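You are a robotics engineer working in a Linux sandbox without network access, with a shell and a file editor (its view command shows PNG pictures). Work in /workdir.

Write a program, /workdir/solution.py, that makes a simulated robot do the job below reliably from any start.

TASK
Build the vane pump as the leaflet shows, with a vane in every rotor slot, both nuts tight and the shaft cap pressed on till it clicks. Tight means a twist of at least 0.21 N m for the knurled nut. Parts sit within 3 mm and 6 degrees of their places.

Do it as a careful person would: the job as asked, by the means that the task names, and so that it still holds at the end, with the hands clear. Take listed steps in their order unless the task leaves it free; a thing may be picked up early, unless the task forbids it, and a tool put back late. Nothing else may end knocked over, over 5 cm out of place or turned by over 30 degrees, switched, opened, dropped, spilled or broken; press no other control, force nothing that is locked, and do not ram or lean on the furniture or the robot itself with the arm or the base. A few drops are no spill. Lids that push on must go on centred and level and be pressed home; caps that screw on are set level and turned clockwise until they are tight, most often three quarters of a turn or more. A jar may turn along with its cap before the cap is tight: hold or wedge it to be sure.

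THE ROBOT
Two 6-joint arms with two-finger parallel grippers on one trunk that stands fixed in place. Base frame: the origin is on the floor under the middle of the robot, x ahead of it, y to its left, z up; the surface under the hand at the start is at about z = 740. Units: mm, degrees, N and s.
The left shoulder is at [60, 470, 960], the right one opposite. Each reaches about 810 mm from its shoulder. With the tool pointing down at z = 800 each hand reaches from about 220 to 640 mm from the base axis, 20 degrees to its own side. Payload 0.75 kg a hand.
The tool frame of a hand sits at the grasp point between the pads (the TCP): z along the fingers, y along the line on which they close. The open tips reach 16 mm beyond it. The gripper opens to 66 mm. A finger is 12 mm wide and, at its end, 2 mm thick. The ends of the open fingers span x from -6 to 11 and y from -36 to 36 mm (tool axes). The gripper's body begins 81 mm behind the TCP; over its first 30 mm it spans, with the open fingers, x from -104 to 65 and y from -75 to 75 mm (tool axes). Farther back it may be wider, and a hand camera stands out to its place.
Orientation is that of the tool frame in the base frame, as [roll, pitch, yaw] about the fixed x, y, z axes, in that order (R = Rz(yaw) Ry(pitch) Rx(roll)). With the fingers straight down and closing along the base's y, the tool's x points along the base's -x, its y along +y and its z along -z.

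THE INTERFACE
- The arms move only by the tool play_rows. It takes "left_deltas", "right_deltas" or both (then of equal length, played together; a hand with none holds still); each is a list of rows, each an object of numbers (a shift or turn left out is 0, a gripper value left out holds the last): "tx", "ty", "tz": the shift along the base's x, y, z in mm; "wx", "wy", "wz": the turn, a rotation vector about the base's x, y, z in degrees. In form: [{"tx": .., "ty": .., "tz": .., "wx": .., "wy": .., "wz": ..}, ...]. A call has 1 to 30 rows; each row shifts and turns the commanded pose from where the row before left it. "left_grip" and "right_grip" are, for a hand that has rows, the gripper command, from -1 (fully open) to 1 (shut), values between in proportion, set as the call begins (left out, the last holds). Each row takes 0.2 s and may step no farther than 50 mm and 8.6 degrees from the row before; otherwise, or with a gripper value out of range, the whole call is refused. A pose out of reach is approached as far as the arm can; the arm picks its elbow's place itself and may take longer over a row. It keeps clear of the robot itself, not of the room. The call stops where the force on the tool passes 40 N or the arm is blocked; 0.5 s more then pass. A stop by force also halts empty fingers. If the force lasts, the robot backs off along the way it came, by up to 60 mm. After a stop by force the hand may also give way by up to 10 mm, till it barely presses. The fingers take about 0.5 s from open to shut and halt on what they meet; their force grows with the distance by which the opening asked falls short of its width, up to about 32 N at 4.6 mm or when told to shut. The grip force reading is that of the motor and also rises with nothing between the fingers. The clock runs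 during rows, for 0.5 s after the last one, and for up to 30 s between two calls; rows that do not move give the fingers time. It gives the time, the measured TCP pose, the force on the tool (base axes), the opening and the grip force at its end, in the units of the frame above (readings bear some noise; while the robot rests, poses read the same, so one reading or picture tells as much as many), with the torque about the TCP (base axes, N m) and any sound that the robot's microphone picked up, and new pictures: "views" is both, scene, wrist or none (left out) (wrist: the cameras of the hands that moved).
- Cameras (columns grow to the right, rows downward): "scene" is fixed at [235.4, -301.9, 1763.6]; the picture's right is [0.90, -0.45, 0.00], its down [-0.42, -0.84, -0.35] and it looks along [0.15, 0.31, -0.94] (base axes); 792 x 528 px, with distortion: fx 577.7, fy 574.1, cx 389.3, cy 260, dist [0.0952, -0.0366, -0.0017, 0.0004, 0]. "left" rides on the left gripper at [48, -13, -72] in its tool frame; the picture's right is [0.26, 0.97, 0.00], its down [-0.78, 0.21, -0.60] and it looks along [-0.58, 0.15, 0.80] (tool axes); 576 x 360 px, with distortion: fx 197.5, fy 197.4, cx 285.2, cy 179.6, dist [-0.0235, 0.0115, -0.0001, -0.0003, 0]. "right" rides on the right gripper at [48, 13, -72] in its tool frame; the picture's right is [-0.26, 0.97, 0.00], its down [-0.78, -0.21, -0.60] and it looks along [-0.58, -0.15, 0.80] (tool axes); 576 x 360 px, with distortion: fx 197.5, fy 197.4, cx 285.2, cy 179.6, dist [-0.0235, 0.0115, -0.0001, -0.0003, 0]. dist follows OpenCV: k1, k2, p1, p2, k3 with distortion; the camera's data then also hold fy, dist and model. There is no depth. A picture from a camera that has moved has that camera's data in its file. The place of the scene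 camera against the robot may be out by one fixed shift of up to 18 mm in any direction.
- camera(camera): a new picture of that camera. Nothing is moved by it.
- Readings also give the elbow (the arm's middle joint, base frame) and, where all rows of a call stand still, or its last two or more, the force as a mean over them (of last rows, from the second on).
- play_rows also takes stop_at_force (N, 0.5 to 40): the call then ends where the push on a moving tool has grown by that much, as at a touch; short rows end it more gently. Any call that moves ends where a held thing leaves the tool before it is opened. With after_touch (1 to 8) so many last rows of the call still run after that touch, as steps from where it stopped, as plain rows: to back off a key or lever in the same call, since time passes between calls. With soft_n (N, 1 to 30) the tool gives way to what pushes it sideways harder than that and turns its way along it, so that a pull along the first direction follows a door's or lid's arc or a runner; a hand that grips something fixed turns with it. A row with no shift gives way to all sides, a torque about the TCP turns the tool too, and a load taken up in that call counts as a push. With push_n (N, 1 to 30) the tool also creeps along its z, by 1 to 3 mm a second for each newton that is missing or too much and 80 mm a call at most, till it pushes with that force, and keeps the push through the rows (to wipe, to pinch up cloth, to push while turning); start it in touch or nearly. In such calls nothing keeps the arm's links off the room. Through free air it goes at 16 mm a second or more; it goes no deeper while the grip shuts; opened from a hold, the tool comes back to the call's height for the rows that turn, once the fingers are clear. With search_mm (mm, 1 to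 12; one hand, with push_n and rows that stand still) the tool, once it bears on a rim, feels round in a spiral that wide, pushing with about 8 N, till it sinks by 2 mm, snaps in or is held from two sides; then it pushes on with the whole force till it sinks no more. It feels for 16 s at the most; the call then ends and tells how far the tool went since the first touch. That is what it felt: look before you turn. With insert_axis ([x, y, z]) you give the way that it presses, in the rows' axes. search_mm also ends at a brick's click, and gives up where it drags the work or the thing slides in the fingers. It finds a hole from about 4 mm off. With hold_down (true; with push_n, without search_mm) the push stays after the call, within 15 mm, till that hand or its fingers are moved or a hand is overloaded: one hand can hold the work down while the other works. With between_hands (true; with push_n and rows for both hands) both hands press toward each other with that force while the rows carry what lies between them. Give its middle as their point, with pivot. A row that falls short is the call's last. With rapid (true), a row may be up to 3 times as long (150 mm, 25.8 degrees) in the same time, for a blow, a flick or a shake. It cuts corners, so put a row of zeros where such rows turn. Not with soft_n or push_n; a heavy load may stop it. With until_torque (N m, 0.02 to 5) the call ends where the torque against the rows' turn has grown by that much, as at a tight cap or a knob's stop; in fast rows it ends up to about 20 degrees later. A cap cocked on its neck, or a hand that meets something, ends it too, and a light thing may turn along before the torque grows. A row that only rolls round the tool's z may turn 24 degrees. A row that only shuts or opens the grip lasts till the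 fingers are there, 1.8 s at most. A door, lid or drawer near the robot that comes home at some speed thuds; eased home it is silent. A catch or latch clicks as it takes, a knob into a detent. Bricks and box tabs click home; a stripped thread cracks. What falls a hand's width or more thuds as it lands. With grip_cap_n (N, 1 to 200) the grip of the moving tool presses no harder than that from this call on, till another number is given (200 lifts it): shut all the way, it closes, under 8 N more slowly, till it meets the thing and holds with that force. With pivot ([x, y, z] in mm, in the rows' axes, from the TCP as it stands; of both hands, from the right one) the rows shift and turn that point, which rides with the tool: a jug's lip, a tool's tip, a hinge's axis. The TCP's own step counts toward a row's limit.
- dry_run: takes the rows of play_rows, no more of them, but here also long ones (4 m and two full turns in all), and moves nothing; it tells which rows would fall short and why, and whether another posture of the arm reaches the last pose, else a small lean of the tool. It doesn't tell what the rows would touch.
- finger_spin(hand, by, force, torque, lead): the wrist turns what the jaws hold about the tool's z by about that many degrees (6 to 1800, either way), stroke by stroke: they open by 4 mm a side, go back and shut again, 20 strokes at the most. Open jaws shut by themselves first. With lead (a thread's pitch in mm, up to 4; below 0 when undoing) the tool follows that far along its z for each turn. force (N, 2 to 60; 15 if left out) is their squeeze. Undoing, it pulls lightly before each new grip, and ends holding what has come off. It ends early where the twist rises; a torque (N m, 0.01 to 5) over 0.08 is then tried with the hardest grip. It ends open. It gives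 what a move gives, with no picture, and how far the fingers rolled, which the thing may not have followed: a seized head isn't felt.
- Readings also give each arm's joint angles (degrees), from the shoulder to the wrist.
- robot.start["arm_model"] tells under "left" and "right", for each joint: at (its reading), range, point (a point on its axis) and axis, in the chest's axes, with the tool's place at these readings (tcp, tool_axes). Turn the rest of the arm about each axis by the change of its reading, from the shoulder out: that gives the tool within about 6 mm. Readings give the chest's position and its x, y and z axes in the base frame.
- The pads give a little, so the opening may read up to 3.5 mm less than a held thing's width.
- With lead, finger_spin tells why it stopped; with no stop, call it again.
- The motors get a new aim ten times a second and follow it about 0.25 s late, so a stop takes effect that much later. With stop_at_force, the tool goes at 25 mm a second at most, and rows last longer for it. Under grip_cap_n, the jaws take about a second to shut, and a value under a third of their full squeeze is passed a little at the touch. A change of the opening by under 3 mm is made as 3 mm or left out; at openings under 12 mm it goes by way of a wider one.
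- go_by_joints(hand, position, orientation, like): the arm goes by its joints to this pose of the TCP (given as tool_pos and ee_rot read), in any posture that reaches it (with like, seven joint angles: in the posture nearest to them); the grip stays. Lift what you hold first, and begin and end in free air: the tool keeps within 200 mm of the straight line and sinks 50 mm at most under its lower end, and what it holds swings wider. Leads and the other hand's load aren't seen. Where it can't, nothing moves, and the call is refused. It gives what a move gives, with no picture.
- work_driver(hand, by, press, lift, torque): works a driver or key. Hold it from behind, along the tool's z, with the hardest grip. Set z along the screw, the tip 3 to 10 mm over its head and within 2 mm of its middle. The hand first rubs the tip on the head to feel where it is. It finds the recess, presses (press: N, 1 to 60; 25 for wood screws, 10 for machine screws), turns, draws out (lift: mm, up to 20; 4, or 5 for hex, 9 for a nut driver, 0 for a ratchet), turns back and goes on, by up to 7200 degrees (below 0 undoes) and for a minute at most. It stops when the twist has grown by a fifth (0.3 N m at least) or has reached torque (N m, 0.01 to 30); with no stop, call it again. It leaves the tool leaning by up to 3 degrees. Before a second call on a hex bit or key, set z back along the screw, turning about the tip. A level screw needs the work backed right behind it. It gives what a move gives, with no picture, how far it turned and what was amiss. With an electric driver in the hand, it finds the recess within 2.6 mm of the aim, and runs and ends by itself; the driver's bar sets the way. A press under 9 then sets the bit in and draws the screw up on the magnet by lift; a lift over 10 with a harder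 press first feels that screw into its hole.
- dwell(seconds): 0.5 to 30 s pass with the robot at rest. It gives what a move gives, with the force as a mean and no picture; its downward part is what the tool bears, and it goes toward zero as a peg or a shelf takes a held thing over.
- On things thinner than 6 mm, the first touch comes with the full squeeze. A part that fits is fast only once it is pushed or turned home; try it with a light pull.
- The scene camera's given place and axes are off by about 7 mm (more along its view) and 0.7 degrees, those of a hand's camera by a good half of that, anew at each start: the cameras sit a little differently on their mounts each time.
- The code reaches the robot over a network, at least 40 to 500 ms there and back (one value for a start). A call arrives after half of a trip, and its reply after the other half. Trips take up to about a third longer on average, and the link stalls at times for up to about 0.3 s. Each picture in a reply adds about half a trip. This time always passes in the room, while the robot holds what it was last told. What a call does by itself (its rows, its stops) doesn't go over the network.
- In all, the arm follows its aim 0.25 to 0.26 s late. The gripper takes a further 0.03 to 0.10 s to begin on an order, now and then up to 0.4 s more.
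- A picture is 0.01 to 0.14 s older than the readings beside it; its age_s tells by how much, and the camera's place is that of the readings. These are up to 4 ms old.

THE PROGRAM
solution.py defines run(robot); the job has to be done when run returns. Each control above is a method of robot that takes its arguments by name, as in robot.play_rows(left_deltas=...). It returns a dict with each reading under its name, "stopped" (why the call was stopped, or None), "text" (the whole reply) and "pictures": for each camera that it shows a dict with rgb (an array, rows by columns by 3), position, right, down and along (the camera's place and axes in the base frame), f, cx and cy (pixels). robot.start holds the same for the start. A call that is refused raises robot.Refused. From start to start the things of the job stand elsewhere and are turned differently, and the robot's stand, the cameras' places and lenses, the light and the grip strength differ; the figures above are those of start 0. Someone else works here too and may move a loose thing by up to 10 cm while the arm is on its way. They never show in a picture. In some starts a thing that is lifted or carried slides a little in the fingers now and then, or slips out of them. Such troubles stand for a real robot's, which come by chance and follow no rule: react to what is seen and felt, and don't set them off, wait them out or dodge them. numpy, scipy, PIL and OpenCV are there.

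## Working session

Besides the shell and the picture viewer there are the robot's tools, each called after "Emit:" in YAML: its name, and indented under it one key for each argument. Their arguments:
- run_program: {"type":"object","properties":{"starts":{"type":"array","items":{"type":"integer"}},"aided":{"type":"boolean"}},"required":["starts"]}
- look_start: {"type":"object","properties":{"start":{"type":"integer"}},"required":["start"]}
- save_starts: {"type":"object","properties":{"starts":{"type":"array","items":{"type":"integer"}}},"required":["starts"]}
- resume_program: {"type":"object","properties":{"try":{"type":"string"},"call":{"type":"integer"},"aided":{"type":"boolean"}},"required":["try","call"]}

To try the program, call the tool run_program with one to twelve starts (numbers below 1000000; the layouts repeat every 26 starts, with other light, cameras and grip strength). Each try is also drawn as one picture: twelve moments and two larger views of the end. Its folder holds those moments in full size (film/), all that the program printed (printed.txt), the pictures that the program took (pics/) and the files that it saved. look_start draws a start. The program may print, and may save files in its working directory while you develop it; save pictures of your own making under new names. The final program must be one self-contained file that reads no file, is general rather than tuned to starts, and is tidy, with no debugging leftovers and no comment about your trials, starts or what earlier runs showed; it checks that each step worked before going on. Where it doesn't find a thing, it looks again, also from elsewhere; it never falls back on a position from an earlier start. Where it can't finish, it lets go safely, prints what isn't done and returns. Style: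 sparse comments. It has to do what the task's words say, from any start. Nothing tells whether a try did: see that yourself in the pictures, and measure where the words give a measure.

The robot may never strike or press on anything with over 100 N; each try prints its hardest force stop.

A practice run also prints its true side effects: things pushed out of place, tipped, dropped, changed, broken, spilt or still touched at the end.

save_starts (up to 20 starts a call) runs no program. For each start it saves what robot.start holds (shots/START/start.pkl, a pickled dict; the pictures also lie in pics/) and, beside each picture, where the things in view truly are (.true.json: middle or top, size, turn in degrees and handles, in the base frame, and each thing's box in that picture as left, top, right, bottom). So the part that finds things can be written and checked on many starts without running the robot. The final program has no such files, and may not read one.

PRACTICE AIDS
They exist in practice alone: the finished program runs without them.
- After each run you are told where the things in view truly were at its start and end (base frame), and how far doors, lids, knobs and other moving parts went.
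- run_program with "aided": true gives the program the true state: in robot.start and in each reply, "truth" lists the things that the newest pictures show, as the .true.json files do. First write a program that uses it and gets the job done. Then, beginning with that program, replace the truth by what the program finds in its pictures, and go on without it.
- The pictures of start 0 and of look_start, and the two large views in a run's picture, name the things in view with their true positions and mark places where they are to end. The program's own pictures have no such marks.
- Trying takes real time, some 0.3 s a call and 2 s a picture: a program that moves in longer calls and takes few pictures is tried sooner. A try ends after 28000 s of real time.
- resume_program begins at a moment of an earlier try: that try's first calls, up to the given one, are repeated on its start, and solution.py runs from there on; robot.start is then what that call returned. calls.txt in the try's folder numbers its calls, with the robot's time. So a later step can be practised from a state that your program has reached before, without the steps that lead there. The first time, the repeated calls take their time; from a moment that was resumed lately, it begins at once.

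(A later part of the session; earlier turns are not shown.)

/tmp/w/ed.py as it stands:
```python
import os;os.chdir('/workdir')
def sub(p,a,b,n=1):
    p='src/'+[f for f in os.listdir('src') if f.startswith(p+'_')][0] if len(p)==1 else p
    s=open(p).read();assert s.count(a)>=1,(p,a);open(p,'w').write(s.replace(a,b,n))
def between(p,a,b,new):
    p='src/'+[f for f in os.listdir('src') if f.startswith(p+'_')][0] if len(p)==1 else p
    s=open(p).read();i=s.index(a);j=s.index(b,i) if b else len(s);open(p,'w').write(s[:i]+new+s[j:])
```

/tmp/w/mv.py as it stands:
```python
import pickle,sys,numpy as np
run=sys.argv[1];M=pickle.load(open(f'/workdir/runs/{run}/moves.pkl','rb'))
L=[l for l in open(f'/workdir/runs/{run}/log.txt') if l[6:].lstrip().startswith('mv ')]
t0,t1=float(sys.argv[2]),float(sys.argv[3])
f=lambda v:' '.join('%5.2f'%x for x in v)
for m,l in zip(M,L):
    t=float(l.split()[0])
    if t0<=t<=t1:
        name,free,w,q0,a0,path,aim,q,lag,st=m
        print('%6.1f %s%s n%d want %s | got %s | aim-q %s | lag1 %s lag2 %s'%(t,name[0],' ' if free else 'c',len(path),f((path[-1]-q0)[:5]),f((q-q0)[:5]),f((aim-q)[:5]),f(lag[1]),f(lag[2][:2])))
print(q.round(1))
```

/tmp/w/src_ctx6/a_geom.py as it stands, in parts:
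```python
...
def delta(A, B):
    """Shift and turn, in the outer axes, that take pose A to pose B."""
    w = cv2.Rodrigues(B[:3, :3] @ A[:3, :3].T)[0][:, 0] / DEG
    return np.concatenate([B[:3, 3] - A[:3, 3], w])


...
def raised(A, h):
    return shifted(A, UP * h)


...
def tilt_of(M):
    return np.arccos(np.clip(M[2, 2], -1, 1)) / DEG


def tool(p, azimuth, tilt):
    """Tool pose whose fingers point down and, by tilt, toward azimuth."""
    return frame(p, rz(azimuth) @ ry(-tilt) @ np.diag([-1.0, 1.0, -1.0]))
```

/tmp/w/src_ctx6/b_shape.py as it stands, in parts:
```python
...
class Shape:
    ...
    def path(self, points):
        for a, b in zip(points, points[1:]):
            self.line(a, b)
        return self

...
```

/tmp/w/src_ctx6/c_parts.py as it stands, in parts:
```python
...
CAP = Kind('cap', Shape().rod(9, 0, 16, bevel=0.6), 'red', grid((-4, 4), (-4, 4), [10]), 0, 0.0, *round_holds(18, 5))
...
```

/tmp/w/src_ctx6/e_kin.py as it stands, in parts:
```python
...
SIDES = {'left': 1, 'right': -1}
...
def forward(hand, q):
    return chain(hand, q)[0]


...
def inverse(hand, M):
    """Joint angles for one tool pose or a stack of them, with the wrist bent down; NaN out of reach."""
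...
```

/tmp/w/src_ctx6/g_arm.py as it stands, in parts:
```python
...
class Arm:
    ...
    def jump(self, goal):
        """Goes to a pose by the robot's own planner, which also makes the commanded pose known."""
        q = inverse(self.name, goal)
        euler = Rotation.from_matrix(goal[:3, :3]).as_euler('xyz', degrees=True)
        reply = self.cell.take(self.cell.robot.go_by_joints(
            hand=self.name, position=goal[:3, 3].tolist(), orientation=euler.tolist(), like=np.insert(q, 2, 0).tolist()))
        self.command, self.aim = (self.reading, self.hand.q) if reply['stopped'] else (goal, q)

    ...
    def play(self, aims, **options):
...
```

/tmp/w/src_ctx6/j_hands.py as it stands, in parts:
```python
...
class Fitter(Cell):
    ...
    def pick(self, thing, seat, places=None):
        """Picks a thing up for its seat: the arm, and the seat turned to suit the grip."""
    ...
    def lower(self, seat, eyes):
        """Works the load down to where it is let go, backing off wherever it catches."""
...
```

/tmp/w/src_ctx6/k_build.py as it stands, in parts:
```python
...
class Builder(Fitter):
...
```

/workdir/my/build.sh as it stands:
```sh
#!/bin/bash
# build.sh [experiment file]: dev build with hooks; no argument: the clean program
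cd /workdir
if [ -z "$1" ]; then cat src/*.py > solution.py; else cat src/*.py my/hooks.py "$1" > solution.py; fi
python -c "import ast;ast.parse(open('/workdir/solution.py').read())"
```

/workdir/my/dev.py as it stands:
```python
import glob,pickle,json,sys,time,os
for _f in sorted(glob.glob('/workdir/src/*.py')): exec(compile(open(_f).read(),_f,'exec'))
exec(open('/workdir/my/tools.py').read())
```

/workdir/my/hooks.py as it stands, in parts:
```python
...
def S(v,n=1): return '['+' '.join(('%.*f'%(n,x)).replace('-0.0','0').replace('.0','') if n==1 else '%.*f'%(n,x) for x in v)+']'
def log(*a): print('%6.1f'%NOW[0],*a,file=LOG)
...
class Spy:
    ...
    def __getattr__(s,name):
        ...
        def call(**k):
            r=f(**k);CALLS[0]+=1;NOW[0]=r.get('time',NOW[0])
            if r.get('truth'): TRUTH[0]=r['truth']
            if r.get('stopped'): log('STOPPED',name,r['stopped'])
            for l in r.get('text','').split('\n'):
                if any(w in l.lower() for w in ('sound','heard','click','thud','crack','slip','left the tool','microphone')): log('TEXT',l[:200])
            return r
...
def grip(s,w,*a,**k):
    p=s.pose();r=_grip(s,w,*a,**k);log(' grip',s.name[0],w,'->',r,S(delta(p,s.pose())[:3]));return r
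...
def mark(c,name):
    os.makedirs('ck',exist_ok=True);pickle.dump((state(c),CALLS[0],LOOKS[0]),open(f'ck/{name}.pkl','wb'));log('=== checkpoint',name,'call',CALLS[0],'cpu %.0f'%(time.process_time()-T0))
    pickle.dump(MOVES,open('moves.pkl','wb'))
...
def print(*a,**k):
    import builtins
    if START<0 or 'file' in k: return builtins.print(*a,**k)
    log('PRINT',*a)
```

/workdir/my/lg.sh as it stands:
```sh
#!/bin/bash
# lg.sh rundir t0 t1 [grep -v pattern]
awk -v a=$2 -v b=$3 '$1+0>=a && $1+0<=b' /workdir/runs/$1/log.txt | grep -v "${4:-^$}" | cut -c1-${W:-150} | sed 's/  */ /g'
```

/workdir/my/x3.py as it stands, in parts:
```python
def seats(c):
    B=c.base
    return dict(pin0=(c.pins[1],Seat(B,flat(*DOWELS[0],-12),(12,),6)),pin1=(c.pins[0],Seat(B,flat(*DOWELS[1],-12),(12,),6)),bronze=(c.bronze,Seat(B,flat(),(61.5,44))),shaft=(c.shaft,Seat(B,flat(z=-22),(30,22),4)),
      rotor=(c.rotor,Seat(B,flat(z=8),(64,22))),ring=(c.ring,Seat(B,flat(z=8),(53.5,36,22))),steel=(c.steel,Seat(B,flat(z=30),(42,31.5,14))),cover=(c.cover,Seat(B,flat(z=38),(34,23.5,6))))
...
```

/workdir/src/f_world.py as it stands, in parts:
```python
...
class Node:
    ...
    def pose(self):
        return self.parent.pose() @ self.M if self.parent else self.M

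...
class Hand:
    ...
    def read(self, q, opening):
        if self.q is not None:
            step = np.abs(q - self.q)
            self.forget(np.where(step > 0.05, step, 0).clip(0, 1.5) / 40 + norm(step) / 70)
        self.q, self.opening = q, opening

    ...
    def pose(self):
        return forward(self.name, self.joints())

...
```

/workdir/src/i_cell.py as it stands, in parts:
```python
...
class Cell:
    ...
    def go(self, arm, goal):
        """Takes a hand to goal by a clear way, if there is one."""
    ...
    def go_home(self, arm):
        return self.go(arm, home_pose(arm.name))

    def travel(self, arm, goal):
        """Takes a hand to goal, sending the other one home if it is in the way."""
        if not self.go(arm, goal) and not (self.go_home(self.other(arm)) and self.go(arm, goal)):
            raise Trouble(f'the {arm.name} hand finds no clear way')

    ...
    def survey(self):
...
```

```bash
cd /workdir; W=175 my/lg.sh 030_start117 2040 2130 "off " | sed 's/body:[^ ]* //; s/look //' | cut -c1-140 | head -48; grep -h "CAP\|snap" runs/030_*/log.txt | cut -c1-90
```

```text
2040.9 mv r 14 [457 -87 919] miss [-1 -1.5 -3] 0.7 Fz 2
2041.7 323 l[0.1 0.2 0] r[0.9 0 0.7] cap:0.83/48 held [2 -0.3 25] t1.4 inB [-0.7 -3.1 103.4 150.3]
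2043.7 mv l 3 [477 51 910] miss [-1.5 0.8 2.4] 1.4 Fz 3
2044.6 324 l[0.1 0 0.4] r[-0.1 0.1 -0.2] cap:0.83/48 held [1.9 -0.3 25.2] t1.6 inB [-1.1 -1.9 85 150.1]
2046.7 mv l 4 [477 51 903] miss [-0.4 0.4 7.8] 1.0 Fz 2
2047.6 325 l[-0.2 0 0.1] r[-0.1 0.1 0.1] cap:0.80/47 held [1.9 -0.3 25.3] t1.4 inB [-0.5 -1.1 83.7 150]
2048.9 mv l 1 [477 51 903] miss [-0.4 1 8.4] 0.5 Fz -2
2049.8 mv l 1 [477 51 903] miss [-0.3 1.2 8.5] 0.5 Fz -0
2050.7 326 l[-0.1 0.1 0.1] r[0 0.1 0] cap:0.82/48 held [1.8 -0.3 25.3] t1.4 inB [-1.5 -0.6 83.7 149.9]
2052.2 mv l 1 [477 51 903] miss [-1.9 0.8 9.1] 0.8 Fz 1
2053.1 mv l 1 [477 51 903] miss [-0.4 0.7 9.3] 0.6 Fz 2
2054.0 327 l[0.2 0 0.1] r[0 0.1 0] cap:0.83/49 held [1.8 -0.3 25.4] t1.7 inB [-1 -0.3 84.4 149.9]
2055.5 mv l 1 [477 51 903] miss [-1.7 0.4 7.5] 0.7 Fz 2
2056.4 mv l 1 [477 51 903] miss [0.6 2.3 7.4] 0.7 Fz -1
2057.3 328 l[-0.3 0 0] r[0 0.1 0] cap:0.82/49 held [1.7 -0.2 25.4] t1.5 inB [-2.5 0.1 82.6 149.8]
2059.8 mv l 7 c [477 51 902] miss [-0.2 3.8 -0.3] 1.5 Fz -0
2060.7 329 l[0.3 -0.1 -0.1] r[0 0.1 -0.1] cap:0.79/47 held [1.7 -0.3 25.4] t2.0 inB [-4 -0.4 73.5 150.3]
2063.4 mv l 7 c [477 51 897] miss [1.8 3.2 2.6] 1.0 Fz 7
2064.3 330 l[-0.2 0.1 0.4] r[-0.1 0.1 0] cap:0.79/48 held [1.7 -0.3 25.3] t1.2 inB [-3.7 1.3 72 150.5]
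2067.1 mv l 7 c [477 51 895] miss [1.3 2.7 4.6] 1.0 Fz 8
2067.9 331 l[-0.1 0 -0.1] r[-0.1 0.1 0] cap:0.79/48 held [1.7 -0.2 25.3] t1.3 inB [-2.9 0.9 72 150.2]
2069.7 mv l 2 c [477 51 905] miss [0 2.7 0.8] 1.3 Fz 2
2070.6 332 l[0.2 -0.1 -0.1] r[0 0 -0.1] cap:0.80/48 held [1.6 -0.1 25.4] t1.5 inB [-3.1 -0.2 77.5 150.4]
2072.1 mv l 1 [477 51 904] miss [-3.3 2.2 3.7] 1.3 Fz -2
2072.9 mv l 1 [477 51 904] miss [-3.5 2 4.3] 1.1 Fz -2
2073.8 333 l[0 0 -0.1] r[0 0 0] cap:0.80/48 held [1.6 -0.1 25.4] t2.3 inB [-2.2 -3.8 80.5 150.2]
2075.2 mv l 1 [477 51 904] miss [-2.7 1.5 5.3] 1.1 Fz -2
2076.0 mv l 1 [477 51 904] miss [-2.5 1.5 5.6] 1.0 Fz -1
2076.9 334 l[-0.2 0.1 0] r[0.2 0 0.1] cap:0.78/48 held [1.6 -0.1 25.4] t2.3 inB [-1.7 -3.1 81.8 150.2]
2078.2 mv l 1 [477 51 904] miss [-2.5 1.4 6.1] 1.0 Fz -2
2079.1 mv l 1 [477 51 904] miss [-2.4 1.3 6.3] 1.0 Fz -2
2079.9 335 l[0 0 -0.1] r[0 0 0] cap:0.80/47 held [1.7 -0.1 25.4] t2.2 inB [-1.6 -2.8 82.5 150.2]
2082.5 mv l 7 c [477 51 901] miss [-0.9 2.8 -0.7] 1.3 Fz 2
2083.4 336 l[0.1 0.1 0.4] r[0 0 0] cap:0.80/47 held [1.6 -0.1 25.4] t1.6 inB [-3.3 -1.2 72.6 150.2]
2086.1 mv l 7 c [477 51 895] miss [0.3 2.9 4.5] 1.1 Fz 5
2087.0 337 l[-0.1 -0.3 0] r[0 0 0] cap:0.78/46 held [1.6 -0.1 25.3] t1.3 inB [-2.8 -0.3 72 150.1]
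2088.7 mv l 2 c [477 51 905] miss [-0.9 4.3 -0.4] 1.6 Fz -4
2089.6 338 l[0.1 0.1 -0.2] r[0 0 0] cap:0.78/48 held [1.6 -0.1 25.4] t2.1 inB [-4.8 -1.3 76.7 150.3]
2091.2 mv l 1 [477 51 905] miss [-4.7 3.1 1.3] 1.6 Fz -3
2092.0 mv l 1 [477 51 904] miss [-2.4 2.1 4.6] 1.3 Fz -2
2092.9 339 l[0 0.1 -0.1] r[0 0 0] cap:0.75/48 held [1.6 -0.1 25.4] t2.3 inB [-2.5 -2.9 80.9 150.2]
2094.3 mv l 1 [477 51 904] miss [-2.4 2.1 5.2] 1.1 Fz -2
2095.2 mv l 1 [477 51 904] miss [-1.9 1.7 6.1] 0.8 Fz -3
2096.1 340 l[0 -0.1 0.1] r[0 0 0] cap:0.81/47 held [1.6 -0.1 25.4] t2.1 inB [-1.9 -2.1 82.5 150.1]
2097.4 mv l 1 [477 51 904] miss [-1.7 1.7 6.5] 0.8 Fz 0
2098.3 mv l 1 [477 51 904] miss [-1.6 1.7 6.6] 0.9 Fz -1
2099.2 341 l[0 0 0] r[0 0 0] cap:0.82/47 held [1.6 0 25.5] t2.1 inB [-1.8 -1.9 82.8 150.2]
2101.7 mv l 7 c [477 51 901] miss [-0.1 3.3 0.3] 1.5 Fz 2
3806.4    CAP 5 [-1.3 -1 0.3 -0.2 0.6 -0.1]
3808.7 TEXT heard: snap
2311.7    CAP 5 [0 -0.8 0.7 -0.2 -0.4 0]
2313.5 TEXT heard: snap
2314.3    CAP 9 [0.3 -1.1 -0.1 0.8 -0.3 0]
2349.1    CAP 5 [-0.6 -0.8 0.7 -2.5 0.9 -0.2]
2351.7    CAP 9 [-0.5 -1.6 0.9 -2.3 0.7 -0.2]
2353.1 TEXT heard: snap
2354.0    CAP 13 [-0.6 -2.5 0.1 1 0.3 -0.6]
2341.2    CAP 5 [-1.4 0.4 -6.3 0.2 0.1 -0.3]
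2344.6    CAP 9 [-3.3 2.6 -4 0.4 0.4 -0.3]
2347.7    CAP 13 [-2.1 2.9 -6.5 -0.2 -0.3 -0.3]
2351.0    CAP 17 [-1.9 3 -6.5 -0.6 -0.7 -0.2]
2354.3    CAP 22 [-3.3 2.5 -4.5 -0.5 -0.5 -0.1]
2357.6    CAP 27 [-3.1 2.3 -5.4 0.3 -0.8 -0.3]
2194.6    CAP 5 [-1 0.3 2.8 -0.1 0.7 0.3]
2197.0    CAP 9 [-1 0.4 1.4 -0.1 0.5 0.2]
2198.6 TEXT heard: snap
2199.4    CAP 13 [-0.7 0.1 0.1 -1.4 -0.1 0.4]
```

```bash
cd /workdir; python /tmp/w/mv.py 030_start117 2036 2100 | cut -c1-175 | head -24; python - <<'E'
import pickle,numpy as np
np.set_printoptions(precision=2,suppress=True,linewidth=200)
M=pickle.load(open('/workdir/runs/030_start117/moves.pkl','rb'))
L=[l for l in open('/workdir/runs/030_start117/log.txt') if l[6:].lstrip().startswith('mv ')]
last=-1e9
for m,l in zip(M,L):
    t=float(l.split()[0])
    if m[0]=='left' and t>last+150: last=t;print(t,m[8][:,0],m[8][:,1],m[8][1,2].round(2))
E
```

```text
2040.9 r  n14 want 16.34 40.56 -18.22 76.50 -48.76 | got 16.45 40.49 -17.82 76.01 -49.31 | aim-q -0.09  0.04 -1.35  0.83  0.11 | lag1 -1.09  0.92  3.95 lag2 -0.52  0.43
2043.7 l  n3 want  0.10  0.25  3.60 -0.86 -4.52 | got -0.10  0.92  1.69  0.02 -2.16 | aim-q  0.15 -1.30  2.32 -1.06 -2.39 | lag1 -1.21  0.83  3.45 lag2 -0.05  0.46
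2046.7 l  n4 want  0.19 -0.31  2.50 -0.82 -3.13 | got -0.05  0.03  0.22  0.04 -0.55 | aim-q  0.19 -2.64  2.69 -1.04 -2.61 | lag1 -1.21  0.83  3.45 lag2 -0.05  0.46
2048.9 l  n1 want  0.00  0.00  1.70 -0.17 -2.10 | got -0.10 -0.03  0.08  0.09 -0.01 | aim-q  0.04 -2.27  2.03 -0.45 -2.13 | lag1 -1.21  0.83  3.45 lag2 -0.05  0.46
2049.8 l  n1 want  0.00  0.00  1.66 -0.00 -2.15 | got -0.04 -0.03  0.04  0.01 -0.01 | aim-q -0.02 -2.24  2.03 -0.19 -2.17 | lag1 -1.21  0.83  3.45 lag2 -0.05  0.46
2052.2 l  n1 want  0.00  0.00  1.69  0.11 -2.21 | got  0.00 -0.07 -0.02  0.44  0.26 | aim-q -0.06 -2.16  2.12 -0.09 -2.50 | lag1 -1.21  0.83  3.45 lag2 -0.05  0.46
2053.1 l  n1 want  0.00  0.00  1.85 -0.33 -2.59 | got -0.11  0.03 -0.07  0.03 -0.25 | aim-q  0.05 -2.19  2.33 -0.54 -2.38 | lag1 -1.21  0.83  3.45 lag2 -0.05  0.46
2055.5 l  n1 want  0.00  0.00  1.81  0.07 -2.19 | got -0.04 -0.01  0.28  0.54 -0.07 | aim-q -0.01 -2.20  1.94 -0.24 -2.16 | lag1 -1.21  0.83  3.45 lag2 -0.05  0.46
2056.4 l  n1 want  0.32  0.00  1.60 -1.23 -2.17 | got -0.01  0.01  0.06 -0.75 -0.13 | aim-q  0.28 -2.21  1.95 -0.66 -2.08 | lag1 -1.21  0.83  3.45 lag2 -0.05  0.46
2059.8 lc n7 want  0.56  0.19  1.44 -1.14 -2.03 | got  0.16  0.79  0.19 -0.56 -0.01 | aim-q  0.35 -1.23  1.66 -0.75 -2.05 | lag1 -1.21  0.83  3.45 lag2 -0.05  0.46
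2063.4 lc n7 want  0.46 -0.60  2.21 -0.74 -3.02 | got  0.05 -0.09  0.66 -0.43 -1.13 | aim-q  0.21 -1.16  1.96 -0.47 -1.56 | lag1 -1.21  0.83  3.45 lag2 -0.05  0.46
2067.1 lc n7 want  0.38 -0.38  1.70 -0.20 -2.20 | got  0.01  0.07 -0.16  0.18  0.06 | aim-q  0.31 -1.11  2.26 -0.53 -1.93 | lag1 -1.21  0.83  3.45 lag2 -0.05  0.46
2069.7 lc n2 want  0.27 -0.87  0.79 -0.09 -0.93 | got -0.00 -0.23 -0.72  0.29  1.13 | aim-q  0.22 -2.94  1.92 -0.56 -2.09 | lag1 -1.21  0.83  3.45 lag2 -0.05  0.46
2072.1 l  n1 want  0.00  0.00  0.32  0.47 -0.98 | got -0.04  0.02 -0.58  0.92  1.13 | aim-q -0.02 -2.32  1.31 -0.20 -2.14 | lag1 -1.21  0.83  3.45 lag2 -0.05  0.46
2072.9 l  n1 want  0.00  0.00  0.84 -0.33 -2.05 | got  0.02 -0.16  0.18  0.01 -0.16 | aim-q -0.08 -2.14  1.07 -0.52 -1.93 | lag1 -1.21  0.83  3.45 lag2 -0.05  0.46
2075.2 l  n1 want  0.00  0.00  1.01 -0.41 -2.17 | got -0.02  0.05 -0.24  0.02  0.04 | aim-q -0.05 -2.23  1.67 -0.62 -2.25 | lag1 -1.21  0.83  3.45 lag2 -0.05  0.46
2076.0 l  n1 want  0.00  0.00  1.14 -0.36 -2.11 | got -0.02  0.04 -0.13  0.01  0.09 | aim-q -0.04 -2.27  1.68 -0.55 -2.23 | lag1 -1.21  0.83  3.45 lag2 -0.05  0.46
2078.2 l  n1 want  0.00  0.00  1.22 -0.36 -2.18 | got -0.04 -0.06  0.03  0.08 -0.04 | aim-q -0.02 -2.17  1.61 -0.63 -2.17 | lag1 -1.21  0.83  3.45 lag2 -0.05  0.46
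2079.1 l  n1 want  0.00  0.00  1.30 -0.35 -2.23 | got -0.00  0.04 -0.12  0.00  0.07 | aim-q -0.05 -2.21  1.83 -0.53 -2.34 | lag1 -1.21  0.83  3.45 lag2 -0.05  0.46
2082.5 lc n7 want  0.29 -0.55  3.09 -1.17 -3.95 | got  0.01 -0.08  2.17 -0.61 -2.28 | aim-q  0.07 -1.10  1.34 -0.72 -1.70 | lag1 -1.21  0.83  3.45 lag2 -0.05  0.46
2086.1 lc n7 want  0.27 -0.20  1.49 -0.48 -2.41 | got -0.08  0.08 -0.04  0.04 -0.21 | aim-q  0.13 -0.93  1.94 -0.68 -1.87 | lag1 -1.21  0.83  3.45 lag2 -0.05  0.46
2088.7 lc n2 want  0.29 -0.49  0.09 -0.36 -0.46 | got -0.00  0.04 -1.01 -0.06  1.70 | aim-q  0.24 -2.83  1.51 -0.49 -2.20 | lag1 -1.21  0.83  3.45 lag2 -0.05  0.46
2091.2 l  n1 want  0.00  0.00  0.00  0.57 -1.13 | got  0.02 -0.13 -0.19  0.99  0.70 | aim-q -0.07 -2.17  0.60 -0.17 -1.87 | lag1 -1.21  0.83  3.45 lag2 -0.05  0.46
2092.0 l  n1 want  0.00  0.00  0.63 -0.46 -2.25 | got -0.11  0.17 -0.74  0.06  0.14 | aim-q  0.04 -2.33  1.78 -0.70 -2.43 | lag1 -1.21  0.83  3.45 lag2 -0.05  0.46
22.0 [ 0.   -1.1  -0.43  0.    0.    0.  ] [0.08 0.92 0.45 0.2  0.2  0.2 ] 3.6
176.9 [-0.01 -1.19 -0.51  0.03  0.    0.  ] [0.11 0.7  0.47 0.22 0.17 0.19] 4.57
352.2 [-0.02 -1.25 -0.6   0.05  0.03  0.02] [0.11 0.7  0.53 0.22 0.21 0.18] 3.65
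507.4 [-0.03 -0.92 -0.97  0.05  0.08  0.04] [0.13 0.7  0.51 0.2  0.21 0.18] 2.29
659.6 [-0.03 -0.93 -1.11  0.06  0.14  0.05] [0.13 0.77 0.52 0.19 0.22 0.17] 2.79
836.2 [-0.04 -1.05 -0.89  0.06  0.16  0.04] [0.12 0.78 0.5  0.19 0.23 0.16] 3.08
1013.4 [-0.05 -1.01 -0.75  0.08  0.16  0.05] [0.12 0.79 0.48 0.2  0.22 0.16] 3.28
1166.8 [-0.06 -1.16 -0.86  0.04  0.19  0.1 ] [0.1  0.85 0.47 0.2  0.19 0.16] 3.58
1335.8 [-0.07 -1.27 -0.73  0.05  0.2   0.09] [0.1  0.84 0.45 0.19 0.18 0.16] 3.37
1486.2 [-0.09 -1.26 -0.66  0.05  0.23  0.07] [0.08 0.84 0.46 0.19 0.21 0.14] 3.29
1662.7 [-0.11 -1.67  0.05  0.05  0.2   0.05] [0.06 0.84 0.46 0.19 0.18 0.12] 3.3
1816.0 [-0.14 -1.81  0.26  0.04  0.18  0.04] [0.07 0.83 0.46 0.2  0.18 0.11] 3.4
1971.3 [-0.13 -1.16 -0.17  0.03  0.17  0.04] [0.07 0.82 0.46 0.21 0.17 0.11] 3.37
2121.5 [-0.13 -1.21 -0.05  0.03  0.15  0.04] [0.08 0.83 0.46 0.21 0.18 0.12] 3.45
2295.1 [-0.13 -1.31  0.32  0.03  0.13  0.04] [0.08 0.83 0.46 0.21 0.19 0.12] 3.44
```

```bash
cd /workdir; cat > /tmp/w/mv2.py <<'E'
exec(open('/workdir/my/dev.py').read())
run=sys.argv[1];M=pickle.load(open(f'/workdir/runs/{run}/moves.pkl','rb'))
L=[l for l in open(f'/workdir/runs/{run}/log.txt') if l[6:].lstrip().startswith('mv ')]
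t0,t1,h,ev=float(sys.argv[2]),float(sys.argv[3]),sys.argv[4],float(sys.argv[5])
f=lambda v,n=1:' '.join('%5.*f'%(n,x) for x in v);last=-99
for m,l in zip(M,L):
    t=float(l.split()[0]);name,free,w,q0,a0,path,aim,q,lag,st=m
    if t0<=t<=t1 and name[0]==h and (t>last+ev or abs(q-q0).max()>25):
        last=t;print('%6.1f %s q %s | aim-q %s | cart %s'%(t,' ' if free else 'c',f(q,0),f(aim-q),f(delta(forward(name,q),forward(name,aim))[:3],0)))
E
python /tmp/w/mv2.py 030_start117 1990 2330 l 25
```

```text
1992.5 c q    40    47    51     8    82   -79 | aim-q   0.1  -0.7  -0.3   0.1   0.0  -1.5 | cart     0    -3     9
2012.3   q    69    33    90    -2    43    -1 | aim-q  -0.1  -0.3   0.4  -0.3  -0.6   0.2 | cart     1     0     2
2035.3   q    48    45    45   -10    80    40 | aim-q  -0.0  -1.2   1.3  -0.3  -1.9   0.1 | cart     2    -1     6
2063.4 c q    48    47    48   -10    76    40 | aim-q   0.2  -1.2   2.0  -0.5  -1.6   0.2 | cart    -1     0     2
2088.7 c q    48    46    48   -10    78    40 | aim-q   0.2  -2.8   1.5  -0.5  -2.2   0.5 | cart     2    -4    22
2114.1   q    48    46    48    -9    78    39 | aim-q  -0.0  -2.3   1.4  -0.3  -2.2   0.2 | cart     3    -2    17
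2140.0   q    48    46    48    -9    77    39 | aim-q  -0.1  -2.1   1.6  -0.2  -1.9  -0.2 | cart     2    -1    14
2167.1 c q    48    46    50   -10    75    40 | aim-q   0.2  -0.6   1.4  -0.6  -1.7   0.5 | cart     0    -1    -0
2192.8   q    48    46    48    -9    77    39 | aim-q   0.1  -2.3   1.6  -0.7  -1.8   0.4 | cart     2    -1    16
2218.6   q    48    46    48    -9    77    40 | aim-q  -0.1  -2.0   1.1  -0.3  -1.7   0.1 | cart     3    -1    15
2237.7   q    69    50    62    -1    57    -2 | aim-q  -0.1  -0.7   1.3   0.3  -2.2  -0.2 | cart     1    -2     1
2256.3   q    17   -16   117    -2    86     2 | aim-q  -0.4  -1.4   0.9  -0.1  -0.9  -0.2 | cart    -2     3     1
2295.1   q    60     8   133  -129    36   147 | aim-q   0.2   0.5   0.7  -2.9   1.3   2.3 | cart    -2    -1    -1
2325.2   q    17   -15   118    -3    86     3 | aim-q  -0.2  -1.5   0.2   0.3  -0.8  -0.1 | cart     0    -1     5
```

```bash
cd /workdir; awk '{print}' runs/030_start117/calls.txt | sed -n '960,985p' | cut -c1-170; W=150 my/lg.sh 030_start117 1985 2036 | cut -c1-110; python /tmp/w/mv2.py 030_start117 1990 2036 l 0
```

```text
960 2022.3 s play_rows
961 2023.2 s play_rows
962 2024.4 s play_rows
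963 2025.3 s play_rows
964 2027.0 s play_rows
965 2027.9 s play_rows
966 2030.1 s play_rows
967 2031.0 s play_rows
968 2035.3 s play_rows
969 2036.2 s play_rows
970 2040.9 s play_rows
971 2041.7 s play_rows
972 2043.7 s play_rows
973 2044.6 s play_rows
974 2046.7 s play_rows
975 2047.6 s play_rows
976 2048.9 s play_rows
977 2049.8 s play_rows
978 2050.7 s play_rows
979 2052.2 s play_rows
980 2053.1 s play_rows
981 2054.0 s play_rows
982 2055.5 s play_rows
983 2056.4 s play_rows
984 2057.3 s play_rows
985 2059.8 s play_rows
1987.2 mv l 19 [468 85 883] miss [1.3 1.6 0.1] 0.3 Fz -2
1992.5 mv l 19 c [467 84 883] miss [2.2 2 -0.1] 1.8 Fz 1
1992.5 NUT 4 z 51.0 o 27.5 short 1.7 effort 2.3 750 [-0.08 -0.24 0.24] [-8 7 1] TRUE [467 85 865] yaw 82 tilt 
1995.2 grip l 42 -> 42.5 [0 -0.3 -0.3]
1997.4 mv l 6 [469 86 923] miss [0.7 0.7 -1.6] 0.5 Fz -4
1998.3 look 316 l[-1 -0.4 -0.8] r[0.3 0.1 0.1] body:0.75/107
1998.3 === checkpoint s16 call 950 cpu 171
2009.0 mv r 22 [300 -400 1000] miss [-0.1 0.7 0.6] 0.4 Fz -0
2012.3 mv l 13 [246 -9 822] miss [-1.1 1.5 0] 0.5 Fz 3
2013.2 look 317 l[2.2 -0.4 -1.6] cap:0.87/34
2016.0 mv l 5 [250 -25 782] miss [0.9 2.7 0.3] 0.9 Fz 3
2016.8 look 318 l[0.5 -0.4 -0.4] cap:0.87/44
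2018.2 mv l 2 [249 -24 779] miss [1.8 2.6 -1.4] 0.7 Fz -3
2019.1 mv l 1 [249 -24 778] miss [-0.2 1.4 -0.5] 0.3 Fz -4
2020.0 mv l 1 [249 -24 778] miss [-0.5 1.3 -0.3] 0.5 Fz -4
2020.9 mv l 1 [249 -24 778] miss [-0.5 1.3 -0.2] 0.5 Fz -4
2022.3 mv l 3 c [249 -24 767] miss [0.2 2 0.9] 0.5 Fz 4
2023.2 look 319 l[0.3 -0.1 0.4] cap:0.83/47
2024.4 mv l 1 c [249 -24 766] miss [-0.7 2.9 1.3] 1.6 Fz 2
2025.3 mv l 1 c [249 -24 766] miss [-0.8 3.1 1.1] 1.7 Fz 2
2027.0 grip l 0 -> 16.7 [-0.9 -0.5 -0.4]
2027.9 look 320 l[0 0 0] cap:0.73/38 held [2.3 -0.3 24.5] t1.3 inB [74.3 -231.5 -62 89.7]
2030.1 mv l 6 [247 -21 807] miss [0.2 2.1 2.8] 1.2 Fz -4
2031.0 look 321 l[0 0 0] cap:0.69/37 held [2.2 -0.3 24.6] t0.4 inB [71.9 -231.9 -18.8 89.6]
2035.3 mv l 10 [477 51 927] miss [-0.8 1.6 3.3] 1.2 Fz -2
1992.5 c q    40    47    51     8    82   -79 | aim-q   0.1  -0.7  -0.3   0.1   0.0  -1.5 | cart     0    -3     9
1997.4   q    40    47    44     8    89   -78 | aim-q  -0.1  -2.7   0.1   0.0  -0.3   0.0 | cart     2    -0    26
2012.3   q    69    33    90    -2    43    -1 | aim-q  -0.1  -0.3   0.4  -0.3  -0.6   0.2 | cart     1     0     2
2016.0   q    70    40    86    -2    41     0 | aim-q   0.2  -0.3  -0.5   0.1  -0.8  -0.1 | cart     1    -7     6
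2018.2   q    70    40    87    -3    39     0 | aim-q   0.2  -2.2   0.5  -0.1  -0.7   0.0 | cart     0    -6    18
2019.1   q    70    40    87    -2    38    -0 | aim-q  -0.1  -2.0   0.3   0.5  -0.2  -0.4 | cart     1    -5    17
2020.0   q    70    40    87    -2    38    -0 | aim-q  -0.1  -2.0   0.3   0.4  -0.5  -0.4 | cart     2    -5    17
2020.9   q    70    40    87    -2    39    -0 | aim-q  -0.1  -2.0   0.3   0.2  -0.5  -0.3 | cart     2    -5    17
2022.3 c q    70    41    87    -2    37    -0 | aim-q   0.1  -0.2   0.2  -0.6  -0.7   0.5 | cart     1    -2     1
2024.4 c q    70    41    88    -2    38    -1 | aim-q  -0.0  -0.4   1.1   0.3  -2.3  -0.2 | cart    -0    -2    -0
2025.3 c q    70    41    87    -2    38    -1 | aim-q  -0.1  -0.4   1.1   0.5  -2.4  -0.4 | cart     0    -2     0
2030.1   q    70    36    86    -1    44    -1 | aim-q   0.0  -2.0   0.3  -0.1  -1.7   0.2 | cart     3    -8    18
2035.3   q    48    45    45   -10    80    40 | aim-q  -0.0  -1.2   1.3  -0.3  -1.9   0.1 | cart     2    -1     6
```

```bash
cd /workdir; python - <<'E'
exec(open('/tmp/w/ed.py').read())
sub('my/hooks.py',"""                if any(w in l.lower() for w in ('sound','heard','click','thud','crack','slip','left the tool','microphone')): log('TEXT',l[:200])""",
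"""                if l.strip() and not l.startswith(('time:','left_','right_','chest ','truth','picture')): log('TEXT',l[:260])""")
E
cat > my/x8.py <<'E'
def run(robot):
    c=Builder(Spy(robot))
    try:
        c.survey();c.shunned.update({(c.cap,c.arms['right'],h):9 for h in CAP.holds})
        arm,seat=c.pick(c.cap,c.seats[c.cap]);c.go_home(arm)
        r=arm.grip(0);log(robot.play_rows(left_deltas=[{}])['text'])
        for k in range(3):
            c.go(arm,tool((230-20*k,-25,800),-110,50));log(S(arm.aim-arm.hand.q));c.go_home(arm);log(S(arm.aim-arm.hand.q))
    except Exception: log(traceback.format_exc())
    mark(c,'end')
E
my/build.sh my/x8.py
```

```text
(no output)
```

Emit:
run_program:
  starts: [117]
  aided: true

```text
start 117: the program ran to its end; ended at 95 s after 42 calls; force stops 0; side effects: shaft cap is still touched; picture: runs/031_start117/film.png
truly, at the start (base frame, mm): bronze wear plate middle [450.0, 275.0, 762.0], turned -76.0 degrees; cam ring middle [566.0, 87.0, 758.0], turned 50.0 degrees; steel port plate middle [551.0, 300.0, 762.0], turned -76.0 degrees; pump cover middle [407.0, 453.0, 761.0], turned 21.0 degrees; dowel pin middle [647.0, -139.0, 778.0], turned -95.0 degrees; dowel pin middle [643.0, -179.0, 778.0], turned -95.0 degrees; pump shaft middle [638.0, -229.0, 791.0], turned -95.0 degrees; slotted rotor middle [626.0, -298.0, 777.0], turned -95.0 degrees; pump vane middle [565.0, -132.0, 770.0], turned -5.0 degrees; pump vane middle [562.0, -168.0, 770.0], turned -5.0 degrees; pump vane middle [558.0, -203.0, 770.0], turned -5.0 degrees; pump vane middle [555.0, -239.0, 770.0], turned -5.0 degrees; pump vane middle [552.0, -275.0, 770.0], turned -5.0 degrees; pump vane middle [548.0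, -311.0, 770.0], turned -5.0 degrees; knurled nut middle [491.0, -51.0, 752.0], turned 120.0 degrees; knurled nut middle [377.0, -294.0, 751.0], turned 90.0 degrees
truly, at the end (base frame, mm): bronze wear plate middle [450.0, 275.0, 762.0], turned -76.0 degrees; cam ring middle [566.0, 87.0, 758.0], turned 50.0 degrees; steel port plate middle [551.0, 300.0, 762.0], turned -76.0 degrees; pump cover middle [407.0, 453.0, 761.0], turned 21.0 degrees; dowel pin middle [647.0, -139.0, 778.0], turned -95.0 degrees; dowel pin middle [643.0, -179.0, 778.0], turned -95.0 degrees; pump shaft middle [638.0, -229.0, 791.0], turned -95.0 degrees; slotted rotor middle [626.0, -298.0, 777.0], turned -95.0 degrees; pump vane middle [565.0, -132.0, 770.0], turned -5.0 degrees; pump vane middle [562.0, -168.0, 770.0], turned -5.0 degrees; pump vane middle [558.0, -203.0, 770.0], turned -5.0 degrees; pump vane middle [555.0, -239.0, 770.0], turned -5.0 degrees; pump vane middle [552.0, -275.0, 770.0], turned -5.0 degrees; pump vane middle [548.0, -311.0, 770.0], turned -5.0 degrees; knurled nut middle [491.0, -51.0, 752.0], turned 120.0 degrees; knurled nut middle [377.0, -294.0, 751.0], turned 90.0 degrees
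```

```bash
cd /workdir; grep -v "look" runs/031_start117/log.txt | cut -c1-250 | awk '!/TEXT/ || !s[substr($0,8,30)]++' | tail -52; python /tmp/w/mv2.py 031_start117 36 200 l 0
```

```text
  41.4  mv r 18  [580 -280 936] miss [-0.1 3.6 5] 0.4 Fz -1
  46.4  mv l 11  [247 -14 822] miss [-1 -0.2 -0.1] 0.3 Fz 3
  49.8  mv l 5  [249 -29 781] miss [1.6 -0.1 0.1] 0.4 Fz 2
  52.1  mv l 2  [249 -28 778] miss [0.1 0.3 -1.6] 0.3 Fz -2
  53.6  mv l 3 c [249 -28 765] miss [-0.9 0.7 0.4] 0.4 Fz 3
  55.5  mv l 1 c [249 -27 764] miss [-0.6 0.4 1.8] 0.8 Fz 3
  56.3  mv l 1 c [249 -27 764] miss [-0.8 0.4 1.4] 0.8 Fz 3
  58.0  grip l 0 -> 16.7 [0.9 -0.2 -0.1]
  61.1  mv l 6  [249 -27 806] miss [0.2 0.3 -0.8] 1.0 Fz -5
  66.1  mv l 15  [300 400 1000] miss [0.9 -1.9 0.7] 0.8 Fz 1
  67.4  grip l 0 -> 16.7 [-0.9 0.5 -0.4]
  67.4 time: 68.2
left_tool_pos: [295.1, 405.8, 1004.2]
left_ee_rot: [177.2, -7.3, 166.6]
left_force: [4.4, -2.0, -0.8]
left_mean force: [4.95, -2.37, 0.79]
left_moment: [-0.02, -0.19, -0.02]
left_opening: 16.7
left_gripper_force: 32.7
left_joint angles: [17.2, -15.7, 0.0, 117.8, -2.3, 85.4, 3.9]
left_elbow: [37.0, 477.2, 1265.0]
right_tool_pos: [582.1, -276.5, 939.7]
right_ee_rot: [-179.6, 11.6, -119.7]
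right_force: [-1.9, -0.2, 0.8]
right_mean force: [-1.54, -0.51, 0.32]
right_moment: [-0.07, 0.0, 0.03]
right_opening: 66.0
right_gripper_force: 0.1
right_joint angles: [17.6, 36.7, 0.0, 59.0, 7.8, 75.7, -44.0]
right_elbow: [276.1, -400.8, 1165.1]
left joints allow a turn about the tool's z of: [170.0, -170.0]
chest position: [0.1, -0.3, 959.9]
chest axes: [[1.0, 0.0, 0.0], [0.0, 1.0, 0.0], [0.0, 0.0, 1.0]]
  73.5  mv l 17  [230 -25 800] miss [-1.1 0.3 2.5] 0.6 Fz 4
  73.5 [-0.2 0.2 -0.7 1.5 0.2 -1.6]
  78.9  mv l 17  [300 400 1000] miss [-1.3 0 2] 0.4 Fz 1
  78.9 [-0.3 -1.1 0.6 0 -0.6 0]
  84.4  mv l 18  [210 -25 800] miss [-1 2.5 1.5] 0.8 Fz 3
  84.4 [0 0.3 -0.9 1.7 0.3 -1.5]
  89.8  mv l 18  [300 400 1000] miss [-2.3 0 0.3] 0.6 Fz 1
  89.8 [-0.4 -1.1 0.5 0 -0.5 0]
  95.1 TEXT left hand out of reach, approached as far as the arm can: row 23 (row 23: the arm would meet the robot's body; short by 9.0 mm and 1.0 degrees)
  95.1  mv l 18  [190 -25 800] miss [14.2 15.8 26.9] 5.1 Fz 2
  95.1 Traceback (most recent call last):
  File "solution.py", line 2368, in run
    c.go(arm,tool((230-20*k,-25,800),-110,50));log(S(arm.aim-arm.hand.q));c.go_home(arm);log(S(arm.aim-arm.hand.q))
    ~~~~^^^^^^^^^^^^^^^^^^^^^^^^^^^^^^^^^^^^^^
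  File "solution.py", line 1481, in go
    raise Trouble(f'the {arm.name} hand was held up on its way')
<run_path>.Trouble: the left hand was held up on its way

  95.1 === checkpoint end call 41 cpu 5
  46.4   q    69    33    89    -3    45     1 | aim-q   0.1  -0.2  -0.3  -0.6   0.0   0.6 | cart     2    -2     3
  49.8   q    70    40    85    -4    42     3 | aim-q   0.1  -0.5  -0.6   0.2  -0.8  -0.1 | cart     1    -8     8
  52.1   q    70    40    86    -3    40     2 | aim-q   0.1  -1.8   0.0   0.2  -0.4  -0.0 | cart     1    -7    17
  53.6 c q    70    41    87    -3    38     2 | aim-q   0.1  -0.2  -0.0  -0.4  -0.7   0.4 | cart     1    -3     3
  55.5 c q    70    41    87    -3    38     2 | aim-q   0.1  -0.3   0.6  -0.4  -1.7   0.3 | cart     1    -3     2
  56.3 c q    70    41    87    -3    38     2 | aim-q   0.0  -0.4   0.6  -0.4  -1.6   0.3 | cart     1    -3     2
  61.1   q    70    37    85    -3    44     2 | aim-q   0.1  -2.1   0.1   0.1  -1.3  -0.0 | cart     2    -9    20
  66.1   q    17   -16   118    -2    85     4 | aim-q  -0.4  -1.3   0.7   0.2  -0.6  -0.2 | cart    -2     2     2
  73.5   q    59    36   104    83    39  -122 | aim-q  -0.2   0.2  -0.7   1.5   0.2  -1.6 | cart     4    -5     4
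  78.9   q    17   -16   118    -3    85     4 | aim-q  -0.3  -1.1   0.6  -0.0  -0.6   0.0 | cart    -1     2     1
  84.4   q    61    35   107    86    38  -124 | aim-q  -0.0   0.3  -0.9   1.7   0.3  -1.5 | cart     3    -7     4
  89.8   q    17   -16   118    -3    85     4 | aim-q  -0.4  -1.1   0.5  -0.0  -0.5   0.0 | cart    -1     2     2
  95.1   q    60    30   110    83    40  -117 | aim-q   3.5   4.1  -1.7   8.6  -3.5 -11.5 | cart   -12   -21   -21
```

```bash
cd /workdir; cat > /tmp/w/t.py <<'E'
exec(open('/workdir/my/dev.py').read())
np.set_printoptions(precision=1,suppress=True,linewidth=200)
for run,t0,t1 in (('031_start117',49,62),('030_start117',2016,2031)):
  M=pickle.load(open(f'/workdir/runs/{run}/moves.pkl','rb'))
  L=[l for l in open(f'/workdir/runs/{run}/log.txt') if l[6:].lstrip().startswith('mv ')]
  for m,l in zip(M,L):
    t=float(l.split()[0]);name,free,w,q0,a0,path,aim,q,lag,st=m
    if t0<t<t1: print(t,'aim',forward(name,aim)[:3,3],'read',forward(name,q)[:3,3],'want',forward(name,path[-1])[:3,3],'tilt',180-tilt_of(forward(name,q)).round())
for run in sorted(glob.glob('runs/030_*')):
  M=pickle.load(open(run+'/moves.pkl','rb'))
  for h in SIDES: print(run[5:],h,np.sort([forward(h,m[6])[2,3] for m in M if m[0]==h])[:8])
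E
python /tmp/w/t.py
```

```text
49.8 aim [249.4 -32.4 793.6] read [248.4 -24.7 785.8] want [246.8 -24.6 785.6] tilt 13.0
52.1 aim [247.2 -30.7 796.9] read [246.1 -24.2 779.8] want [246.  -24.5 781.4] tilt 14.0
53.6 aim [246.5 -26.9 772.3] read [245.3 -23.8 769.3] want [246.2 -24.5 768.9] tilt 14.0
55.5 aim [246.2 -26.4 770.4] read [245.3 -23.6 768.9] want [245.8 -24.2 767. ] tilt 14.0
56.3 aim [246.3 -26.5 770.5] read [245.1 -23.7 768.5] want [245.8 -24.2 767. ] tilt 14.0
61.1 aim [248.4 -32.  827.8] read [246.7 -23.  807.8] want [246.4 -23.4 808.5] tilt 13.0
2018.2 aim [248.2 -27.5 797.5] read [248.  -21.7 779.2] want [246.1 -24.3 780.6] tilt 14.0
2019.1 aim [247.5 -27.7 796.4] read [246.1 -22.9 779.2] want [246.3 -24.3 779.6] tilt 15.0
2020.0 aim [247.9 -28.4 796.7] read [245.8 -23.  779.3] want [246.3 -24.3 779.6] tilt 15.0
2020.9 aim [248.2 -28.3 796.7] read [245.8 -23.  779.5] want [246.2 -24.3 779.7] tilt 15.0
2022.3 aim [247.  -24.  770.3] read [246.5 -22.4 768.9] want [246.3 -24.4 768. ] tilt 14.0
2024.4 aim [245.4 -22.8 767.8] read [245.4 -21.1 767.9] want [245.9 -24.1 766.4] tilt 14.0
2025.3 aim [245.4 -22.8 767.8] read [245.3 -20.9 767.7] want [245.9 -24.1 766.4] tilt 14.0
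2030.1 aim [248.  -27.5 828.6] read [245.1 -19.  810.4] want [244.7 -21.2 807.4] tilt 13.0
030_start108 left [784.5 794.2 796.9 823.1 835.6 838.4 838.5 838.5]
030_start108 right [766.6 766.8 769.9 771.  773.8 774.1 776.  776.8]
030_start111 left [775.3 777.3 779.7 780.1 782.2 784.1 786.1 790.1]
030_start111 right [756.5 760.7 761.6 767.3 768.3 770.5 771.  771. ]
030_start117 left [766.5 767.8 767.8 770.3 771.6 773.9 774.2 774.4]
030_start117 right [767.2 768.1 770.1 771.4 771.9 772.5 772.6 774.6]
030_start121 left [777.4 778.  778.9 780.7 780.7 786.8 786.9 787.1]
030_start121 right [768.7 769.2 769.3 770.8 771.3 775.2 775.3 775.3]
030_start28 left [764.  771.5 771.5 774.7 777.2 779.9 780.  780.5]
030_start28 right [767.1 769.1 773.6 774.2 775.6 778.6 783.1 783.7]
030_start39 left [766.9 770.9 772.  772.2 774.8 774.8 775.1 775.1]
030_start39 right [768.4 770.4 772.1 772.7 774.1 774.1 777.2 777.3]
```

```bash
cd /workdir; python /tmp/w/mv2.py 030_start117 0 2400 l 9999 | grep "q    17   -1" | awk 'NR%2==1' | tail -14;  python /tmp/w/mv2.py 030_start117 2220 2330 l 0 | head -24; python /tmp/w/mv2.py 031_start117 0 46 l 0
```

```text
  72.6   q    17   -16   118    -3    85     3 | aim-q  -0.4  -0.9   0.2  -0.2   0.2  -0.1 | cart    -2     3     3
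 600.7   q    17   -16   118    -2    83     1 | aim-q  -0.1  -1.0  -0.3  -0.1   0.6   0.3 | cart    -1     1     6
 836.2   q    17   -15   118    -2    84     2 | aim-q  -0.2  -0.9  -0.4  -0.2   0.5   0.3 | cart    -0     2     6
1013.4   q    17   -15   118    -2    84     2 | aim-q  -0.2  -0.9  -0.3  -0.2   0.3   0.4 | cart     0     2     6
2256.3   q    17   -16   117    -2    86     2 | aim-q  -0.4  -1.4   0.9  -0.1  -0.9  -0.2 | cart    -2     3     1
2222.0 c q    48    46    49   -10    76    40 | aim-q   0.3  -1.1   1.2  -0.6  -1.8   0.7 | cart     1    -3     5
2225.7 c q    48    46    49   -10    75    40 | aim-q   0.1  -0.9   1.8  -0.5  -1.9   0.3 | cart     1     0    -0
2228.6 c q    48    46    46    -9    79    40 | aim-q   0.0  -2.6   0.5  -0.1  -1.2   0.3 | cart     3    -3    25
2237.7   q    69    50    62    -1    57    -2 | aim-q  -0.1  -0.7   1.3   0.3  -2.2  -0.2 | cart     1    -2     1
2241.1   q    69    52    63    -1    54    -2 | aim-q  -0.3  -0.6   1.0   0.4  -1.8  -0.3 | cart     2    -2     2
2242.2 c q    68    53    63    -1    53    -1 | aim-q  -0.3  -0.6   1.0   0.5  -2.0  -0.5 | cart     2    -3     3
2243.4 c q    68    53    63    -1    53    -2 | aim-q  -0.2  -0.3   1.2   0.4  -2.3  -0.3 | cart     2    -2    -1
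2248.2   q    68    50    60    -1    62    -1 | aim-q  -0.0  -2.7   0.7   0.1  -1.7  -0.3 | cart     3    -8    25
2256.3   q    17   -16   117    -2    86     2 | aim-q  -0.4  -1.4   0.9  -0.1  -0.9  -0.2 | cart    -2     3     1
2295.1   q    60     8   133  -129    36   147 | aim-q   0.2   0.5   0.7  -2.9   1.3   2.3 | cart    -2    -1    -1
2325.2   q    17   -15   118    -3    86     3 | aim-q  -0.2  -1.5   0.2   0.3  -0.8  -0.1 | cart     0    -1     5
  21.6   q   -45   -16   115    -1    91    -3 | aim-q  -0.2  -0.3  -1.0   0.0   0.3  -0.1 | cart     1     2     6
  31.9   q     7     9   105     8    58   -41 | aim-q   0.0  -0.2  -0.8   0.3  -0.2  -0.3 | cart     5    -2     6
  35.7   q    33    20    85    17    59   -49 | aim-q   0.0   0.0  -1.3   0.5   0.1  -0.0 | cart     4    -4     8
```

```bash
cd /workdir; cat > my/x8.py <<'E'
def run(robot):
    c=Builder(Spy(robot))
    try:
        c.survey()
        for name,x,y,az,tilt in (('right',400,-420,0,5),('left',260,60,-70,14),('right',330,-400,30,45)):
            arm=c.arms[name];top=tool((x,y,850),az,tilt);c.travel(arm,top);arm.jump(top);q=lambda p:inverse(name,p)
            def back():
                arm.play([q(raised(top,30)),q(raised(top,15)),q(top),q(top)]);return S(delta(top,arm.reading))
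            log(name,'ref',back(),back())
            for z in (785,778,772,766,760,754):
                arm.play([q(raised(top,(z-850)*k/6)) for k in (1,2,3,4,5,6,6)]);r=arm.reading[2,3];t=arm.pose()[2,3]
                arm.play([q(raised(top,-30))]);log(z,'read %.1f true %.1f'%(r,t),back())
            c.go_home(arm)
    except Exception: log(traceback.format_exc())
    mark(c,'end')
E
my/build.sh my/x8.py
```

```text
(no output)
```

Emit:
run_program:
  starts: [117]
  aided: true

```text
start 117: the program ran to its end; ended at 160 s after 90 calls; force stops 0; side effects: none; picture: runs/032_start117/film.png
truly, at the start (base frame, mm): bronze wear plate middle [450.0, 275.0, 762.0], turned -76.0 degrees; cam ring middle [566.0, 87.0, 758.0], turned 50.0 degrees; steel port plate middle [551.0, 300.0, 762.0], turned -76.0 degrees; pump cover middle [407.0, 453.0, 761.0], turned 21.0 degrees; dowel pin middle [647.0, -139.0, 778.0], turned -95.0 degrees; dowel pin middle [643.0, -179.0, 778.0], turned -95.0 degrees; pump shaft middle [638.0, -229.0, 791.0], turned -95.0 degrees; slotted rotor middle [626.0, -298.0, 777.0], turned -95.0 degrees; pump vane middle [565.0, -132.0, 770.0], turned -5.0 degrees; pump vane middle [562.0, -168.0, 770.0], turned -5.0 degrees; pump vane middle [558.0, -203.0, 770.0], turned -5.0 degrees; pump vane middle [555.0, -239.0, 770.0], turned -5.0 degrees; pump vane middle [552.0, -275.0, 770.0], turned -5.0 degrees; pump vane middle [548.0, -311.0, 770.0], turned -5.0 degrees; knurled nut middle [491.0, -51.0, 752.0], turned 120.0 degrees; knurled nut middle [377.0, -294.0, 751.0], turned 90.0 degrees
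truly, at the end (base frame, mm): bronze wear plate middle [450.0, 275.0, 762.0], turned -76.0 degrees; cam ring middle [566.0, 87.0, 758.0], turned 50.0 degrees; steel port plate middle [551.0, 300.0, 762.0], turned -76.0 degrees; pump cover middle [407.0, 453.0, 761.0], turned 21.0 degrees; dowel pin middle [647.0, -139.0, 778.0], turned -95.0 degrees; dowel pin middle [643.0, -179.0, 778.0], turned -95.0 degrees; pump shaft middle [638.0, -229.0, 791.0], turned -95.0 degrees; slotted rotor middle [626.0, -298.0, 777.0], turned -95.0 degrees; pump vane middle [565.0, -132.0, 770.0], turned -5.0 degrees; pump vane middle [562.0, -168.0, 770.0], turned -5.0 degrees; pump vane middle [558.0, -203.0, 770.0], turned -5.0 degrees; pump vane middle [555.0, -239.0, 770.0], turned -5.0 degrees; pump vane middle [552.0, -275.0, 770.0], turned -5.0 degrees; pump vane middle [548.0, -311.0, 770.0], turned -5.0 degrees; knurled nut middle [491.0, -51.0, 752.0], turned 120.0 degrees; knurled nut middle [377.0, -294.0, 751.0], turned 90.0 degrees
```

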